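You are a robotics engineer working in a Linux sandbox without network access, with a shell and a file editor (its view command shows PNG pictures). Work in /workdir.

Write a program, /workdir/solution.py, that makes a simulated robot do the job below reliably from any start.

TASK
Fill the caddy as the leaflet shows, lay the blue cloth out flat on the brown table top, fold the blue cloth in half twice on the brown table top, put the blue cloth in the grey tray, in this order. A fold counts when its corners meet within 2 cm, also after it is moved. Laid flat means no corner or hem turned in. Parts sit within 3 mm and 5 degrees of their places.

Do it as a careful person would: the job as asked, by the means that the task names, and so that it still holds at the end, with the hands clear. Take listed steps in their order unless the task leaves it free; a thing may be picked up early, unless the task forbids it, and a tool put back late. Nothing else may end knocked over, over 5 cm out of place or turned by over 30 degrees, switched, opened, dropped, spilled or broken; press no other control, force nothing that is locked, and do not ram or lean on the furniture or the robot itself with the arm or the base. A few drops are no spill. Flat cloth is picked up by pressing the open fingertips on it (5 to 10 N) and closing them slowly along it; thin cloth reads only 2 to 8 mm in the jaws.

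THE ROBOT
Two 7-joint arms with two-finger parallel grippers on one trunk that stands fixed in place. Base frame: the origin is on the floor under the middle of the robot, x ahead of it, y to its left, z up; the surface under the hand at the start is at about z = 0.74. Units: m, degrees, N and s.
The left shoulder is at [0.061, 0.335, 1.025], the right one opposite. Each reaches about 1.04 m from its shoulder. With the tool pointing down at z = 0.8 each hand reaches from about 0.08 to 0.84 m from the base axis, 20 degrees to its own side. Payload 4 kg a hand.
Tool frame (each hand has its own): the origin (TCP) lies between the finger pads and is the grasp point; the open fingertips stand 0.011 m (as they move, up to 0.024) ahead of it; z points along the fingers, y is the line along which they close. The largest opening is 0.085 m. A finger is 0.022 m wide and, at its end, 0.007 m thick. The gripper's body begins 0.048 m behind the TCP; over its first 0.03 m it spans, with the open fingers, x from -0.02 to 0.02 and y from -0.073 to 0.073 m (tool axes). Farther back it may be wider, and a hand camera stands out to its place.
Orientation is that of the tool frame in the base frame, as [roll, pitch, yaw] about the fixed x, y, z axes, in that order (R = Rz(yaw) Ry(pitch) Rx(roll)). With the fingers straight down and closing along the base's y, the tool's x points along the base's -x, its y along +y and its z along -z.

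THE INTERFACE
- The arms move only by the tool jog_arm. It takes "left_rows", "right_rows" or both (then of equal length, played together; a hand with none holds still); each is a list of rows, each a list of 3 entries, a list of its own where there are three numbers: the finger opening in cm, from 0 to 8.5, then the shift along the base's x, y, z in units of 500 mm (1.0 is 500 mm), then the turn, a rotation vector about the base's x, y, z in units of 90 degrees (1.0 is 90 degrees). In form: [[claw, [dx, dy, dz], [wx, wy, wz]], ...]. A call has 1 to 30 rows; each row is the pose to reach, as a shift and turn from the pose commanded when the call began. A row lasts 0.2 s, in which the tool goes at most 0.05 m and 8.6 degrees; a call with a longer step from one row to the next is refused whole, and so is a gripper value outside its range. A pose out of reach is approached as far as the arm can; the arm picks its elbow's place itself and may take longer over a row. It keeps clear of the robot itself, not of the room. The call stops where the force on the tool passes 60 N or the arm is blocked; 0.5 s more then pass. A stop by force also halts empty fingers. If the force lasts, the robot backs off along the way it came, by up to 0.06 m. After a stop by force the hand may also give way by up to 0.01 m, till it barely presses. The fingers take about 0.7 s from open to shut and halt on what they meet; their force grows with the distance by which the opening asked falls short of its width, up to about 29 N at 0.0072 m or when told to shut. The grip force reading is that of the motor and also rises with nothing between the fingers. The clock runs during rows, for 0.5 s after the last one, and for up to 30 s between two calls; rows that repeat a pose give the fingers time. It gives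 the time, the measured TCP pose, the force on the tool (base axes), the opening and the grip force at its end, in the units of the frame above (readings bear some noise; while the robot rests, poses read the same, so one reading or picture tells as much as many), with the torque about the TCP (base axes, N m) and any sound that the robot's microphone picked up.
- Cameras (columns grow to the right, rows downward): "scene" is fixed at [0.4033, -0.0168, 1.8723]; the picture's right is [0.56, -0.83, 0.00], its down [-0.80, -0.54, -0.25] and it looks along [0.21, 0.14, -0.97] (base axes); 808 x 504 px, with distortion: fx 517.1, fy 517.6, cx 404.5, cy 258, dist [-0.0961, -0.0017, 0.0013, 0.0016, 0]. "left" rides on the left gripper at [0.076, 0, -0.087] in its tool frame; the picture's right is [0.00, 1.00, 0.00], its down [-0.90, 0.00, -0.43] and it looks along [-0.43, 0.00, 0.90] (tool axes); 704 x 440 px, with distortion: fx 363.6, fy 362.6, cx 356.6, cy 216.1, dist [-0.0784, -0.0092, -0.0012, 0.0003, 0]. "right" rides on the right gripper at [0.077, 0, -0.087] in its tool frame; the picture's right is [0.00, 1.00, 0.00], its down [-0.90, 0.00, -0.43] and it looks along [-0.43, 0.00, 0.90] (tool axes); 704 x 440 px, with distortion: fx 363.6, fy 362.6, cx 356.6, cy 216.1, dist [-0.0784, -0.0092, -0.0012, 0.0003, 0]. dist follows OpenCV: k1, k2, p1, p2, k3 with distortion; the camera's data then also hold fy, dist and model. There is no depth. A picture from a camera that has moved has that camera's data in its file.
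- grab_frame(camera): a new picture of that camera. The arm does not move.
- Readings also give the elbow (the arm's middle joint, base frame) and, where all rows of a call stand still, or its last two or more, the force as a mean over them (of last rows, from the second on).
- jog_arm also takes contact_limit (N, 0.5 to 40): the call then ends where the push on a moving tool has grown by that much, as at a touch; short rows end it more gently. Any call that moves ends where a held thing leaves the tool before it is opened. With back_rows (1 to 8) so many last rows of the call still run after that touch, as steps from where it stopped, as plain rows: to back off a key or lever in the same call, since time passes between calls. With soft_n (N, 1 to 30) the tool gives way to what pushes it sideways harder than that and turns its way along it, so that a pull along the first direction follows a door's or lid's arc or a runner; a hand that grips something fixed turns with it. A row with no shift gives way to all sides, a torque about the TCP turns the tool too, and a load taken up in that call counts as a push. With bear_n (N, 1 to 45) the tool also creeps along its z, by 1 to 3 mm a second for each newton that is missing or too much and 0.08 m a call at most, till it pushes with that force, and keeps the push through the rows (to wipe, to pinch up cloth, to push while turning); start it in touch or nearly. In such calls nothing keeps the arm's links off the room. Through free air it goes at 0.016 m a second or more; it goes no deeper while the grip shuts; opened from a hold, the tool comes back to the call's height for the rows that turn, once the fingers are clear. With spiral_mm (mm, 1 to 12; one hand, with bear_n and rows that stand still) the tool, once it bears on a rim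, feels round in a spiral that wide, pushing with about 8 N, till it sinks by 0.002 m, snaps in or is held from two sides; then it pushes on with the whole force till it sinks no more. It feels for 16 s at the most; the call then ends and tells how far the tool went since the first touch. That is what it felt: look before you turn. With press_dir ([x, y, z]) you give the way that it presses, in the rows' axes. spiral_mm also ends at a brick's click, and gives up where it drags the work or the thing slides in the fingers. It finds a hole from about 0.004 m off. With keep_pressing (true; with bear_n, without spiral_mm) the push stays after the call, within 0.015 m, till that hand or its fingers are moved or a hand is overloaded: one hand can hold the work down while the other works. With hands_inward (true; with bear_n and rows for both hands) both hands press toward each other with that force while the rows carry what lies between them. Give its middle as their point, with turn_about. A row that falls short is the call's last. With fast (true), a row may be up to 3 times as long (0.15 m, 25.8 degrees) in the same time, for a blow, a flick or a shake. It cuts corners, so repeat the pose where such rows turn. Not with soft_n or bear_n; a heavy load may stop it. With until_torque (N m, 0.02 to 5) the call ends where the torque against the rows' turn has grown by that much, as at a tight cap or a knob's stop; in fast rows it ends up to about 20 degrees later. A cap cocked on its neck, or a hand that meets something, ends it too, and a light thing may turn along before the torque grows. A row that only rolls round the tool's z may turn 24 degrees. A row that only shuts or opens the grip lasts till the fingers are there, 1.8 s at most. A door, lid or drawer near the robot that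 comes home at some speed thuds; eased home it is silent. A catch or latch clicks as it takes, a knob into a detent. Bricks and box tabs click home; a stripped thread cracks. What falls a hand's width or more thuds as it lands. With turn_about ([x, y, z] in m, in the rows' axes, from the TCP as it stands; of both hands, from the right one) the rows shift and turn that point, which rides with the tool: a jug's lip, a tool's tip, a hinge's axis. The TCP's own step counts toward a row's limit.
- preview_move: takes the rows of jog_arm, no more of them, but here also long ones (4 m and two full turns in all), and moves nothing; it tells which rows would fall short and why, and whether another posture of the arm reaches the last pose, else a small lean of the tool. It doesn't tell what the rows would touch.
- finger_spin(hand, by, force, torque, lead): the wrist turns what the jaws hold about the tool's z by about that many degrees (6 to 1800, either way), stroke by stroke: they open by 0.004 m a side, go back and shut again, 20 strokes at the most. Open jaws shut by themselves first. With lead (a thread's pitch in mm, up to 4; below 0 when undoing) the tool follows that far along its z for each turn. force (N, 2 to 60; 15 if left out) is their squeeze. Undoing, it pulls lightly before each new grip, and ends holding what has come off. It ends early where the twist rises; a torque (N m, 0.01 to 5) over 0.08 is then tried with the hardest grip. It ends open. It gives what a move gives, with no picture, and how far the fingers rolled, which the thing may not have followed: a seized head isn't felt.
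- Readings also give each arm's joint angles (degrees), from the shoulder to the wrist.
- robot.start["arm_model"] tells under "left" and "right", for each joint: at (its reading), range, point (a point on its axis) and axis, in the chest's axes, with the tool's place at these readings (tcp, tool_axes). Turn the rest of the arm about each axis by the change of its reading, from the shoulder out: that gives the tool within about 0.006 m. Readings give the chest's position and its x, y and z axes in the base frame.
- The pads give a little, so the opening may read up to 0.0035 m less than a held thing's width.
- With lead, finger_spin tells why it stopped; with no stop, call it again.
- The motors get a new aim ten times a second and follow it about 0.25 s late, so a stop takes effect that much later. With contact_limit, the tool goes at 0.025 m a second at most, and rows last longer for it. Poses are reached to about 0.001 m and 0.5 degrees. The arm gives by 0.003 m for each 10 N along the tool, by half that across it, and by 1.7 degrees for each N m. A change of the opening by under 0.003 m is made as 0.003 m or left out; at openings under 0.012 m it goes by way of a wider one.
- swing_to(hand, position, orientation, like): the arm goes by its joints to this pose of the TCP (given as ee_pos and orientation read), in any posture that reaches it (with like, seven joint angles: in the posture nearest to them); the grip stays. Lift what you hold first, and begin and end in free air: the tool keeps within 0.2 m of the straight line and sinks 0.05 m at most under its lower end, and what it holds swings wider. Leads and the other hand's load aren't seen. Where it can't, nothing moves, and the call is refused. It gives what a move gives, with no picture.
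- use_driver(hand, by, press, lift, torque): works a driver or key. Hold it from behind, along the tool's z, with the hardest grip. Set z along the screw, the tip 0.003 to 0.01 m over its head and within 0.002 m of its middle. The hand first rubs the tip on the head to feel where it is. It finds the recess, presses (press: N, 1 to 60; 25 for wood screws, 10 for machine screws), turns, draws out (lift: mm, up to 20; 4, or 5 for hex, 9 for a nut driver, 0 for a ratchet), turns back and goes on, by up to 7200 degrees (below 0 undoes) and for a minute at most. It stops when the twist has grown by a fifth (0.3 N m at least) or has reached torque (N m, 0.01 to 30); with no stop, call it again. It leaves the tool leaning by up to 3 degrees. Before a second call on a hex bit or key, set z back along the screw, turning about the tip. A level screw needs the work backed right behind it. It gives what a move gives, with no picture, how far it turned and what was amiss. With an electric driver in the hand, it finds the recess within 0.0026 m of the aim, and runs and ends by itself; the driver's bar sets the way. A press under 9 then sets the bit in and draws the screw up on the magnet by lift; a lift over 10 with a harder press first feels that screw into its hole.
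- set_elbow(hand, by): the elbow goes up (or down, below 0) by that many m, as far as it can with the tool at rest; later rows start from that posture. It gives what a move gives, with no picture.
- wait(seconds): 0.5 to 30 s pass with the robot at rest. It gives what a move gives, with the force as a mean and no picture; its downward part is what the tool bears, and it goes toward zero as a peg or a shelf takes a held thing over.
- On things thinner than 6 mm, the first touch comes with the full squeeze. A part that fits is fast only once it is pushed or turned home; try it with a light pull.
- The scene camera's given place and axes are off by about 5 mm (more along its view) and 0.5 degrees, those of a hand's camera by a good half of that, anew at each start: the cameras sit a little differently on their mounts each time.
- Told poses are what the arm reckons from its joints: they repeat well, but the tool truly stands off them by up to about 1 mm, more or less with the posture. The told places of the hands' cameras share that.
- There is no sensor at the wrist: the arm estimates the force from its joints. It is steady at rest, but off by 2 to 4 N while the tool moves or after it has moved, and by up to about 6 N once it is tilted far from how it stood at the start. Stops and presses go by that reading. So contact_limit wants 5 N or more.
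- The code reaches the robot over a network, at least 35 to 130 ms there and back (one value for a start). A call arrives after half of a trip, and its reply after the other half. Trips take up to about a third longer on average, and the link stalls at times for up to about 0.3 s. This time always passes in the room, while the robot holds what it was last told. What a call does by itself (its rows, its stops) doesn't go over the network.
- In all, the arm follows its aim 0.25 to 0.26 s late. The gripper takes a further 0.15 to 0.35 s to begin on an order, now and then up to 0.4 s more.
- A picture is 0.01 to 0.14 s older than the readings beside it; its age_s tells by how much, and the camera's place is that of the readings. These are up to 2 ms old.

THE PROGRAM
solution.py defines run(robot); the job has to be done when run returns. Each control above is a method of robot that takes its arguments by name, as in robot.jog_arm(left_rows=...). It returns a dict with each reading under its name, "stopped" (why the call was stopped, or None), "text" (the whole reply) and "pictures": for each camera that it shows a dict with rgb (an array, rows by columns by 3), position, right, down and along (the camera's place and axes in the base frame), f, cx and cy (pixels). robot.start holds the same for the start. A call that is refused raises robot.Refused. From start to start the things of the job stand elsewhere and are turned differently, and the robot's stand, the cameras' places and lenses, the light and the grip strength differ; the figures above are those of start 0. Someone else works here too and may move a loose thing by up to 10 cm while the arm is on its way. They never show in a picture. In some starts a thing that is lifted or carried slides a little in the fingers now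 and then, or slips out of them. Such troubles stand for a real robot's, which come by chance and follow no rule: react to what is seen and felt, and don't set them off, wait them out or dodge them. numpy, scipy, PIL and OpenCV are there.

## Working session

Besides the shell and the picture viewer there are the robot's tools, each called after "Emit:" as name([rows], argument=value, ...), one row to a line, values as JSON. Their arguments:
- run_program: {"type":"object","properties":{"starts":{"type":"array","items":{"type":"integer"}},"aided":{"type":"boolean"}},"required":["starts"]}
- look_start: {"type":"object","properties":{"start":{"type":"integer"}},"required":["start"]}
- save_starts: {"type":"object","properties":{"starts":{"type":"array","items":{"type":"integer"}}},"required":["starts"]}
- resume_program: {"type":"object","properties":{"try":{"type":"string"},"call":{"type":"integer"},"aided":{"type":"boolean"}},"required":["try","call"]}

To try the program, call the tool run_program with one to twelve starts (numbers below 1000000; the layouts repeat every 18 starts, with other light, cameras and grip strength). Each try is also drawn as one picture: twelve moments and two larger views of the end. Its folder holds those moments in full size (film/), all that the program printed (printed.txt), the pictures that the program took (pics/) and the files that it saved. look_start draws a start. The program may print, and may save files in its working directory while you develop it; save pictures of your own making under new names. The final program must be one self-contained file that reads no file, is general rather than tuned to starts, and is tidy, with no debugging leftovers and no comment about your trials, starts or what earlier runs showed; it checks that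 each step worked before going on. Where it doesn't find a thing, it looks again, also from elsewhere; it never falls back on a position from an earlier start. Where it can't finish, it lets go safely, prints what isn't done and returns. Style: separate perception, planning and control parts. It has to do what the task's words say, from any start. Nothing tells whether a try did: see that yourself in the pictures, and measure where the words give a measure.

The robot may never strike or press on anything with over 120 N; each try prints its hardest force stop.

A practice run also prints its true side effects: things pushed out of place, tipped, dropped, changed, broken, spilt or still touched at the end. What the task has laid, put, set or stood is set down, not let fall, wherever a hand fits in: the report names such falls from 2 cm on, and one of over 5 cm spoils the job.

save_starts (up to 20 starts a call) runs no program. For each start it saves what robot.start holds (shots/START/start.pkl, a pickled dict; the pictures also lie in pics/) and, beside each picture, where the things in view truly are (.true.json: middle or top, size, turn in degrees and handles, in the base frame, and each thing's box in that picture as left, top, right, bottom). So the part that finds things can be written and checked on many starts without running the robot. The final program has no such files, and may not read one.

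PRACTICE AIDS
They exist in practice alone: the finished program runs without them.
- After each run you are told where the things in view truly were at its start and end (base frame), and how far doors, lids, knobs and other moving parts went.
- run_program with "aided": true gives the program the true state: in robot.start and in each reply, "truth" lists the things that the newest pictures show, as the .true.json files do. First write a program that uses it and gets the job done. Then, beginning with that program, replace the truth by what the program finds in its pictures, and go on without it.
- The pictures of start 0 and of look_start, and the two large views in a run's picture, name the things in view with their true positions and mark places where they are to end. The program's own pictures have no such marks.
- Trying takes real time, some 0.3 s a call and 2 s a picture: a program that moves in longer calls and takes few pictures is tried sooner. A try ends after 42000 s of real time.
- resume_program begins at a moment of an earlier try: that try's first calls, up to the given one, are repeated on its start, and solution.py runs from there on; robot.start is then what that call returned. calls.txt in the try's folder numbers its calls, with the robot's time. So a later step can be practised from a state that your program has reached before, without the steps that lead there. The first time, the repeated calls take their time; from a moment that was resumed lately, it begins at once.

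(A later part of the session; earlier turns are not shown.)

View /workdir/tmp/a.png

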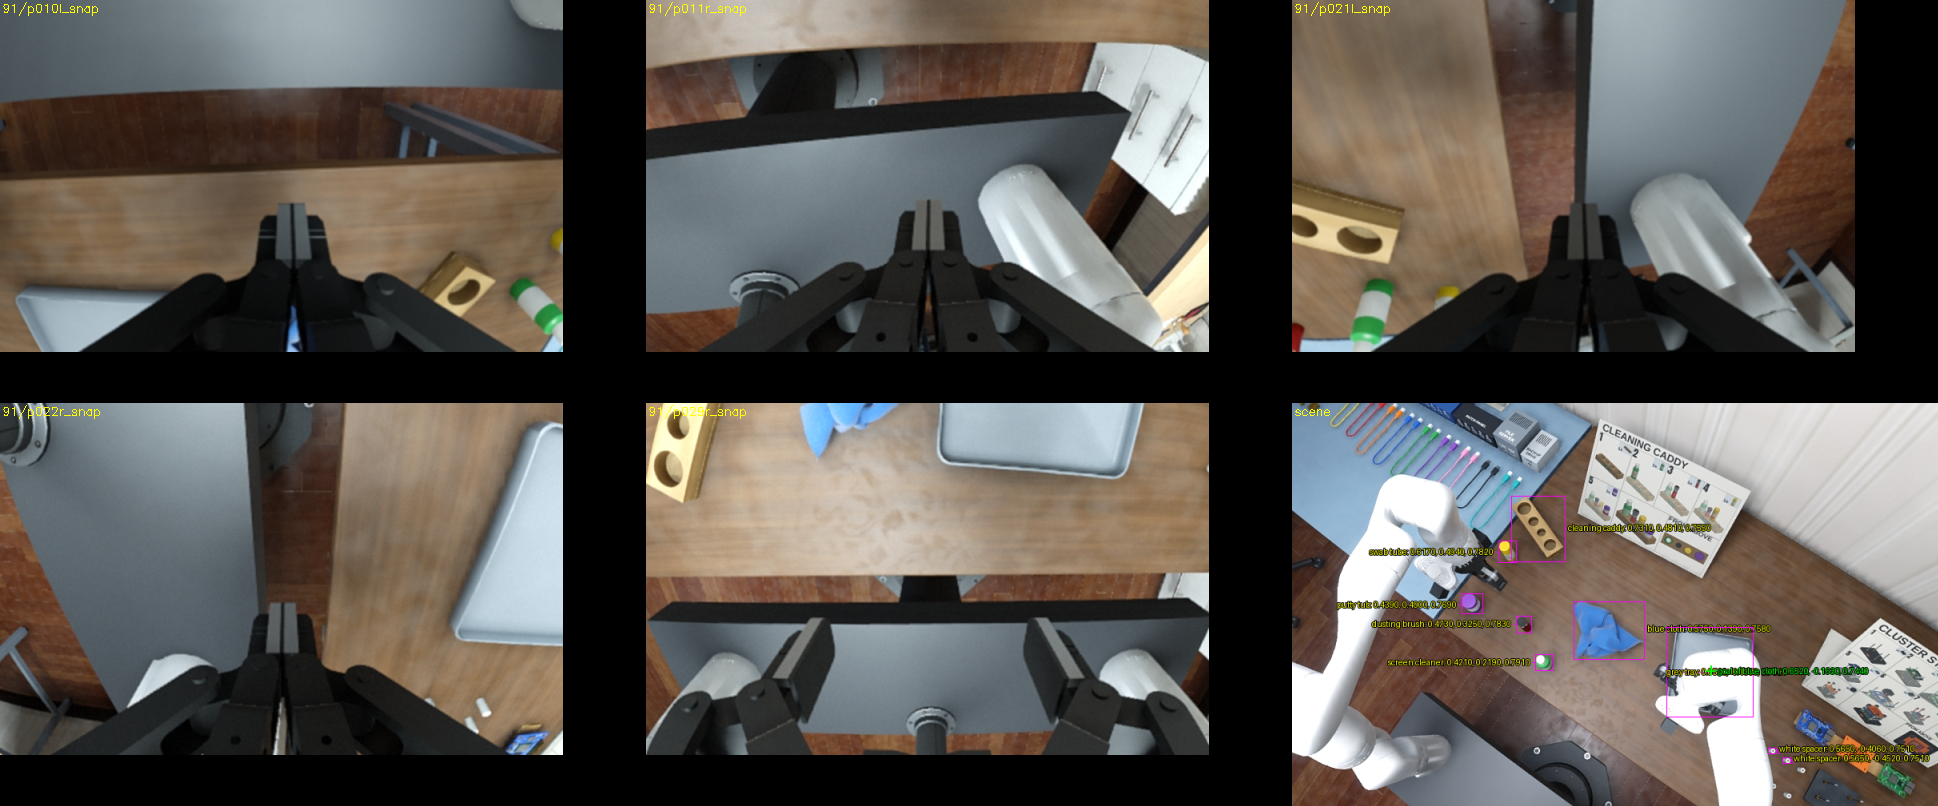

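```bash
cd /workdir && ls && wc -l src/*
```

```text
__pycache__
dev
pics
runs
shots
solution.py
src
start0
tmp
   36 src/00_head.py
   95 src/10_geom.py
  237 src/20_view.py
  215 src/22_parts.py
   45 src/24_table.py
  159 src/26_cloth.py
   90 src/40_reach.py
   78 src/42_plan_caddy.py
   75 src/44_plan_table.py
  203 src/46_plan_cloth.py
  168 src/60_control.py
  171 src/80_caddy_job.py
   39 src/82_tray_job.py
  261 src/86_cloth_job.py
   62 src/90_run.py
 1934 total
```

```bash
cd /workdir && cat src/00_head.py src/10_geom.py src/20_view.py && cat dev/lib.py dev/k4.py && ls runs/051_start91
```

```text
"""Fill the cleaning caddy, spread the blue cloth, fold it twice and put it in the grey tray.

Parts: geometry, perception (pictures to places), planning (places to poses),
control (poses to motion) and the job that ties them together.
Units are metres, degrees and newtons in the base frame; jaw openings are in cm.
"""
import itertools
import math
from dataclasses import dataclass, field, replace
from functools import cached_property

import cv2
import numpy as np
from scipy import ndimage
from scipy.optimize import least_squares
from scipy.spatial.transform import Rotation

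HANDS = ("left", "right")
SIDE = {"left": 1.0, "right": -1.0}
TABLE = 0.74                # height of the table top
TIP = 0.024                 # nearly shut fingertips stand this far ahead of the TCP
TOUCH = TABLE + TIP         # TCP height at which they meet the table
OPEN = 8.5
SHOULDER = {"left": np.array([0.061, 0.335, 1.025]), "right": np.array([0.061, -0.335, 1.025])}
UPPER_ARM, FOREARM, HAND_LENGTH = 0.421, 0.314, 0.31
EASY_JOINTS = [-15, 20, 0, 88, 0, 78, -60]
WRIST_TURN = 148.0          # how far the last joint is turned either way
CLOTH = 0.292               # the cloth's side
HEAPED = 0.32               # a cloth that covers less than this share of its size is a heap
CAMERA_IN_TOOL = np.array([0.076, 0.0, -0.087])


class Trouble(Exception):
    """A step that did not work."""


# ---------------------------------------------------------------- geometry

UP = np.array([0, 0, 1.0])
POINTING_DOWN = Rotation.from_euler("xyz", [180, 0, 180], degrees=True)


def norm(v):
    return float(np.linalg.norm(v))


def unit(v):
    v = np.asarray(v, float)
    return v / max(norm(v), 1e-9)


def direction(angle):
    return np.array([math.cos(math.radians(angle)), math.sin(math.radians(angle))])


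def bearing(v):
    return math.degrees(math.atan2(v[1], v[0]))


def leftward(v):
    return np.array([-v[1], v[0]])


def nearest_angle(angle, to, period=360.0):
    return to + (angle - to + period / 2) % period - period / 2


def at(xy, z):
    xy = np.asarray(xy, float)[..., :2]
    return np.concatenate([xy, np.full(xy.shape[:-1] + (1,), z)], -1)


def ramp(values, low, high):
    """0 at low, 1 at high, and no more or less beyond them."""
    return np.clip((values - low) / (high - low), 0, 1)


@dataclass(frozen=True, eq=False)
class Placed:
    """Something flat and level: its middle and the bearing of its own x."""
    xy: np.ndarray
    yaw: float

    def point(self, local):
        return self.xy + self.way(local)

    def way(self, local):
        return np.asarray(local, float) @ np.array([direction(self.yaw), direction(self.yaw + 90)])

    def local(self, xy):
        return (np.asarray(xy, float) - self.xy) @ np.array([direction(self.yaw), direction(self.yaw + 90)]).T


@dataclass(frozen=True, eq=False)
class Pose:
    """A tool pose. yaw is the way the hand's camera looks, and is not wrapped;
    lean is the way and the angle by which the fingers swing out from straight down."""
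    pos: np.ndarray
    yaw: float
    lean: tuple = (0.0, 0.0)

    @property
    def rotation(self):
        swing = Rotation.from_rotvec([self.lean[1], -self.lean[0], 0.0], degrees=True)
        return swing * Rotation.from_euler("z", self.yaw, degrees=True) * POINTING_DOWN

    @property
    def xy(self):
        return self.pos[:2]

    def at_height(self, z):
        return replace(self, pos=at(self.pos, z))

    def shifted(self, by):
        return replace(self, pos=self.pos + np.pad(np.asarray(by, float), (0, 3 - len(by))))

    def toward(self, other, share):
        lean = np.add(self.lean, share * np.subtract(other.lean, self.lean))
        return Pose(self.pos + share * (other.pos - self.pos), self.yaw + share * (other.yaw - self.yaw), tuple(lean))

    def turn_to(self, other):
        return math.hypot(other.yaw - self.yaw, norm(np.subtract(other.lean, self.lean)))


def pose_of(pos, rotation, yaw_near):
    along = rotation.apply([0, 0, 1.0])
    lean = unit(along[:2]) * math.degrees(math.acos(min(1.0, -along[2])))
    rest = Pose(pos, 0.0, tuple(lean)).rotation.inv() * rotation
    return Pose(np.array(pos, float), nearest_angle(-rest.as_rotvec(degrees=True)[2], yaw_near), tuple(lean))


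# ---------------------------------------------------------------- perception: cameras

class View:
    """A picture and its camera. mount corrects the told place: a shift and a turn in the camera's axes."""

    def __init__(self, picture, mount=(0.0,) * 6, opening=OPEN / 100):
        told = np.array([picture["right"], picture["down"], picture["along"]], float)
        self.origin = np.asarray(picture["position"], float) + np.asarray(mount[:3]) @ told
        self.axes = cv2.Rodrigues(np.asarray(mount[3:], float))[0] @ told
        self.matrix = np.array([[picture["f"], 0, picture["cx"]], [0, picture["fy"], picture["cy"]], [0, 0, 1.0]])
        self.distortion = np.asarray(picture["dist"], float)
        self.picture, self.opening = picture, opening

    @cached_property
    def rgb(self):
        return np.asarray(self.picture["rgb"], np.float32)

    @cached_property
    def gripper(self):
        """The pixels that the hand's own fingers may cover."""
        wide = np.array([(0.3, 0.11), (0.46, 0.11), (0.72, 0.38), (1.1, 0.4), (1.1, 0.7), (0.41, 0.7), (0.28, 0.32)])
        shut = np.array([(-0.01, 0.04), (0.11, 0.04), (0.24, 0.22), (0.85, 0.45), (0.85, 0.7), (-0.01, 0.7), (-0.01, 0.3)])
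        finger = shut + (wide - shut) * self.opening / (OPEN / 100)
        mask = np.zeros(self.rgb.shape[:2], np.uint8)
        for side in (-1, 1):
            cv2.fillPoly(mask, [np.int32(finger * [side, 1] * self.matrix[0, 0] + self.matrix[:2, 2])], 1)
        return mask > 0

    @cached_property
    def tones(self):
        """Lightness, redness and yellowness against the brown of the table, which fills most of a picture."""
        red, green, blue = np.log(cv2.GaussianBlur(self.rgb, (0, 0), 0.8) + 4).transpose(2, 0, 1)
        tones = np.dstack([green, red - green, green - blue])
        brown = (red > green) & (red < green + 0.3) & (green > blue) & ~self.gripper
        return tones - np.median(tones[brown if brown.any() else ~self.gripper], 0)

    def project(self, points):
        local = (np.asarray(points, float) - self.origin) @ self.axes.T
        depth = np.maximum(local[..., 2], 1e-3)
        x, y = local[..., 0] / depth, local[..., 1] / depth
        r2 = x * x + y * y
        k1, k2, p1, p2, k3 = self.distortion
        radial = 1 + r2 * (k1 + r2 * (k2 + r2 * k3))
        u = (x * radial + 2 * p1 * x * y + p2 * (r2 + 2 * x * x)) * self.matrix[0, 0] + self.matrix[0, 2]
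        v = (y * radial + 2 * p2 * x * y + p1 * (r2 + 2 * y * y)) * self.matrix[1, 1] + self.matrix[1, 2]
        return np.where((r2 < 2.2)[..., None], np.stack([u, v], -1), -1000.0)

    def rays(self, pixels):
        pixels = np.asarray(pixels, float)
        flat = cv2.undistortPoints(pixels.reshape(-1, 1, 2), self.matrix, self.distortion).reshape(pixels.shape)
        return np.concatenate([flat, np.ones(flat.shape[:-1] + (1,))], -1) @ self.axes

    def on_level(self, pixels, z):
        rays = self.rays(pixels)
        return self.origin + rays * ((z - self.origin[2]) / rays[..., 2:])

    def shows(self, points, border=3):
        pixels = self.project(points)
        rows, columns = self.picture["rgb"].shape[:2]
        return np.all((pixels > border) & (pixels < [columns - 1 - border, rows - 1 - border]), -1)

    def sample(self, image, points, outside=0.0):
        return read_pixels(image, self.project(points), outside)

    def seen(self, image, points):
        """As sample, with nan where the picture ends or the fingers are in the way."""
        return self.sample(np.where(self.gripper, np.nan, image).astype(np.float32), points, np.nan)


def read_pixels(image, pixels, outside=0.0):
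    """The image at these (column, row) places."""
    places = np.asarray(pixels, np.float32)
    table = places.reshape(-1, places.shape[-2], 2)
    values = cv2.remap(image, table[..., 0], table[..., 1], cv2.INTER_LINEAR, borderValue=(outside,) * 4)
    return values.reshape(places.shape[:-1] + image.shape[2:])


class Grid:
    """A level raster whose rows run along x and whose columns run along y."""

    def __init__(self, low, high, pitch):
        self.low, self.pitch = np.array(low, float), pitch
        self.xy = np.stack(np.meshgrid(*(np.arange(a, b, pitch) for a, b in zip(low, high)), indexing="ij"), -1)
        self.shape = self.xy.shape[:2]

    def level(self, z):
        return np.dstack([self.xy, np.full(self.shape, z)])

    def outline(self, mask):
        """The mask's outer edge, counter-clockwise in steps of one pitch."""
        contour = max(cv2.findContours(mask.astype(np.uint8), cv2.RETR_EXTERNAL, cv2.CHAIN_APPROX_NONE)[0], key=len)
        ring = ndimage.gaussian_filter1d(contour[:, 0, ::-1].astype(float), 1.2, axis=0, mode="wrap")
        if cv2.contourArea(ring.astype(np.float32), oriented=True) < 0:
            ring = ring[::-1]
        ring = np.vstack([ring, ring[:1]])
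        length = np.r_[0, np.cumsum(np.linalg.norm(np.diff(ring, axis=0), axis=1))]
        even = np.column_stack([np.interp(np.arange(length[-1]), length, ring[:, k]) for k in (0, 1)])
        return self.low + even * self.pitch


def largest_patch(mask):
    labels, count = ndimage.label(mask)
    return labels == 1 + np.argmax(np.bincount(labels.ravel())[1:]) if count else mask


def edges_near(image, pixels, normals, reach):
    """Along each normal, where a grey image rises or a colour image changes most steeply, and how steeply."""
    steps = np.arange(-reach - 1, reach + 1.01, 0.25)
    profile = read_pixels(image, pixels[:, None] + steps[None, :, None] * normals[:, None], np.nan)
    slope = np.nan_to_num(ndimage.gaussian_filter1d(profile, 3, axis=1, order=1, mode="nearest")) * 4
    if slope.ndim == 3:
        slope = np.linalg.norm(slope, axis=2)
    best = 4 + np.argmax(slope[:, 4:-4], 1)
    rows = np.arange(len(pixels))
    before, peak, after = (slope[rows, best + k] for k in (-2, 0, 2))
    fine = np.clip(0.25 * (before - after) / np.minimum(before - 2 * peak + after, -1e-9), -0.5, 0.5)
    return pixels + (steps[best] + fine)[:, None] * normals, peak


def fit_edges(views, images, model, start, spread, reaches):
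    """Moves a model till its edges lie on those of the views' images, which are nan where something is in the way.
    model(values, view) gives points on its edges and the edges' directions; spread is how far the values
    may be off. Returns the values and the share of the points in sight that found their edge."""
    start, spread = np.asarray(start, float), np.asarray(spread, float)
    steps, share = np.zeros(len(start)), 0.0
    for reach in reaches:
        matches, sought = [], 0
        for view, image in zip(views, images):
            points, tangents = model(start + steps * spread, view)
            pixels = view.project(points)
            normals = (view.project(points + 0.001 * tangents) - pixels)[:, ::-1] * [1, -1]
            normals /= np.maximum(np.linalg.norm(normals, axis=1, keepdims=True), 1e-9)
            found, steepness = edges_near(image, pixels, normals, reach)
            in_sight = view.shows(points, 6) & ~np.isnan(read_pixels(image, pixels)[:, 0])
            clear = in_sight & (steepness > 0.22)
            matches.append((view, clear, found[clear], normals[clear]))
            sought += in_sight.sum()
        if sum(match[1].sum() for match in matches) < 16:
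            return start, 0.0

        def misfit(trial):
            return np.concatenate([np.sum((view.project(model(start + trial * spread, view)[0][clear]) - found) * normals, 1)
                                   for view, clear, found, normals in matches] + [0.5 * trial])

        fit = least_squares(misfit, steps, loss="cauchy", f_scale=max(0.7, reach / 5), max_nfev=12)
        steps, share = fit.x, np.sum(np.abs(fit.fun[:-len(start)]) < 1.2) / sought
    return start + steps * spread, float(share)


def edge_image(view, hidden=False):
    return np.where((view.gripper | hidden)[..., None], np.float32(np.nan), np.sqrt(view.rgb + 8))


def box_edges(size, count, corner=0.008):
    """Points along a rectangle's sides, short of its corners, and the sides' directions."""
    points, tangents = [], []
    for along in (0, 1):
        for step, side in itertools.product(np.linspace(-1, 1, count[along]), (-1, 1)):
            points.append(np.roll([step * (size[along] / 2 - corner), side * size[1 - along] / 2], along))
            tangents.append(np.roll([1.0, 0.0], along))
    return np.array(points), np.array(tangents)


def fit_flat(views, images, edges, z, guess):
    """A level outline at the height z, fitted from a guess, and how well it fits."""
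    def model(values, _):
        placed = Placed(values[:2], values[2])
        return at(placed.point(edges[0]), z), at(placed.way(edges[1]), 0)

    values, share = fit_edges(views, images, model, [*guess.xy, guess.yaw], [0.005, 0.005, 3], (9, 4, 2))
    return Placed(values[:2], float(values[2])), share


def mean_of(layers):
    """The mean over the first axis of what is not nan, and 0 where all is."""
    return np.nansum(layers, 0) / np.maximum(np.sum(~np.isnan(layers), 0), 1)


def best_match(grid, evidence, pattern, reach, yaws):
    """The score, place and yaw at which a pattern fits a raster of values from -1 to 1 best.
    pattern(x, y) is 1 where they should be high, -1 where low and 0 elsewhere."""
    steps = np.arange(-round(reach / grid.pitch), round(reach / grid.pitch) + 1) * grid.pitch
    around = np.stack(np.meshgrid(steps, steps, indexing="ij"), -1)
    best = (-math.inf, None, None)
    for yaw in yaws:
        kernel = pattern(around @ direction(yaw), around @ direction(yaw + 90))
        kernel = np.where(kernel > 0, 0.5 / np.sum(kernel > 0), kernel * 0.5 / np.sum(kernel < 0))
        score = cv2.filter2D(np.float32(evidence), -1, np.float32(kernel), borderType=cv2.BORDER_CONSTANT)
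        cell = np.unravel_index(np.argmax(score), score.shape)
        best = max(best, (float(score[cell]), grid.xy[cell], float(yaw)), key=lambda option: option[0])
    return best


def pad_edges(opening):
    """The straight pieces of a wide open hand's outline as its camera sees them: for each finger,
    (one end, other end, the way off the pad) in the tool frame. The pads' corners are rounded."""
    edges = []
    for side in (-1, 1):
        y, inward = side * opening / 2, [0, -side, 0]
        edges += [([-0.006, y, 0.0108], [0.005, y, 0.0108], inward),
                  ([-0.0114, y, -0.019], [-0.0114, y, 0.004], inward),
                  ([0.0098, y + side * 0.0008, 0.0084], [0.0098, y + side * 0.0024, 0.0084], [1, 0, 0])]
    return np.array(edges, float)


def find_mount(pictures, pose, opening):
    """How a hand's camera really sits, from its own open fingers. pose belongs to the last picture."""
    light = np.max([np.asarray(p["rgb"], np.float32).mean(2) for p in pictures], 0)
    edges = pad_edges(opening) @ pose.rotation.as_matrix().T
    points = pose.pos + np.linspace(edges[:, 0], edges[:, 1], 10, axis=1)
    told = View(pictures[-1])
    pixels = told.project(points)
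    normals = np.array([leftward(unit(edge[-1] - edge[0])) for edge in pixels])
    off_pad = told.project(points[:, 0] + 0.001 * edges[:, 2]) - pixels[:, 0]
    normals = np.repeat(normals * np.sign(np.sum(normals * off_pad, 1))[:, None], 10, 0)
    points, pixels = points.reshape(-1, 3), pixels.reshape(-1, 2)

    shifts = np.stack(np.meshgrid(np.arange(-36, 37), np.arange(-36, 37)), -1).reshape(-1, 1, 2)
    for finger in (slice(0, 30), slice(30, 60)):
        places, apart = pixels[finger] + shifts, 1.5 * normals[finger]
        contrast = np.log((read_pixels(light, places + apart) + 10) / (read_pixels(light, places - apart, 255) + 10))
        pixels[finger] += shifts[np.argmax(np.minimum(contrast, 0.8).sum(1))]

    mount, spread = np.zeros(6), np.repeat([0.003, 0.003], 3)
    for reach in (3, 2, 1.5):
        found, _ = edges_near(light, pixels, normals, reach)

        def misfit(trial):
            across = np.sum((View(pictures[-1], trial * spread).project(points) - found) * normals, 1)
            return np.concatenate([across / 1.2, trial])

        fit = least_squares(misfit, mount / spread, loss="soft_l1")
        mount = fit.x * spread
        pixels = View(pictures[-1], mount).project(points)
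    return mount if np.percentile(np.abs(fit.fun[:-6]), 75) < 1.1 else None


import glob,pickle,sys,os
for _f in sorted(glob.glob('/workdir/src/[0-5]*.py')): exec(compile(open(_f).read(),_f,'exec'))
def load(f):
    p,T,R=pickle.load(open(f,'rb')); return p,T,R
def rpose(R,h): return pose_of(R[h+'_ee_pos'],Rotation.from_euler('xyz',R[h+'_orientation'],degrees=True),-180)
S12=[1,2,3,4,5,7,8,9,10,13,14,17]
import re,json
def mounts(d):
    M={h:np.zeros(6) for h in HANDS}
    for l in open(d+'/log.txt'):
        m=re.match(r'mount (\w+) \[(.*)\]',l)
        if m: M[m[1]]=np.array(m[2].split(),float)/1000
    if int(os.path.basename(d)[:3])<=17:
        if d not in _MC:
            _MC[d]={}
            for h in HANDS:
                L=[load(f) for f in sorted(glob.glob(d+f'/p*{h[0]}_dev_survey.pkl'))[:3]]; _MC[d][h]=find_mount([l[0] for l in L],rpose(L[-1][2],h),L[-1][2][h+'_opening'])
        return _MC[d]
    return M
_MC={}
def vw(f):
    p,T,R=load(f); h='left' if os.path.basename(f)[4]=='l' else 'right'; return View(p,mounts(os.path.dirname(f))[h],R[h+'_opening']),T,R
D18=[f'runs/016_start{s}' for s in(1,3,7,9,10,14)]+[f'runs/017_start{s}' for s in(18,20,22,23,24,26,29,30,31,33,34,35)]
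def survey(d):
    L=[vw(f) for f in sorted(glob.glob(d+'/p*survey.pkl'))[:6]]; return [l[0] for l in L],L[-1][1]
np.set_printoptions(precision=2,suppress=True,linewidth=170)
def run(robot):
    begin(robot); arms.unwind([h for h in HANDS if arms.is_wound(h)]); e=.245
    for c,yaws in ((-.2,(-180,-180)),(-.05,(-360,-180)),(-.15,(-360,-360)),(.04,(-270,-90)),(-.19,(-270,-90))):
        hold=Hold({},dict(zip(HANDS,yaws)),90.,0.); Y=np.array([0,c])
        arms.travel(hold.poses(np.array([.485,c]),.266,1.056),0.,over=1.0)
        for x,z in ((e-.04,1.056),(e-.04,.91),(e+.1,.9)):
            P=hold.poses(np.array([x,c]),.266,z); why=arms.follow({h:[P[h]] for h in HANDS},step=.03)
            log(c,yaws,x,z,why,*[f"|{h[0]} lean{np.round(P[h].lean).astype(int).tolist()} y{P[h].yaw:.0f} err{norm(arms.pose(h).pos-P[h].pos)*1e3:.0f} J{np.round(SPY.last[h+'_joint angles']).astype(int).tolist()}".replace(', ',',') for h in HANDS],f"t{SPY.last['t']:.0f}")
            if z==.91 and c in(-.05,.04): snap()
    arms.travel({'left':RESTING['left'],'right':tool_pose('right',[.33,0.,1.0],-180)},OPEN,over=1.0); snap(['right'])
calls.txt
film
film.png
log.txt
p010l_snap.pkl
p011r_snap.pkl
p021l_snap.pkl
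p022r_snap.pkl
p029r_snap.pkl
pics
printed.txt
solution.py
```

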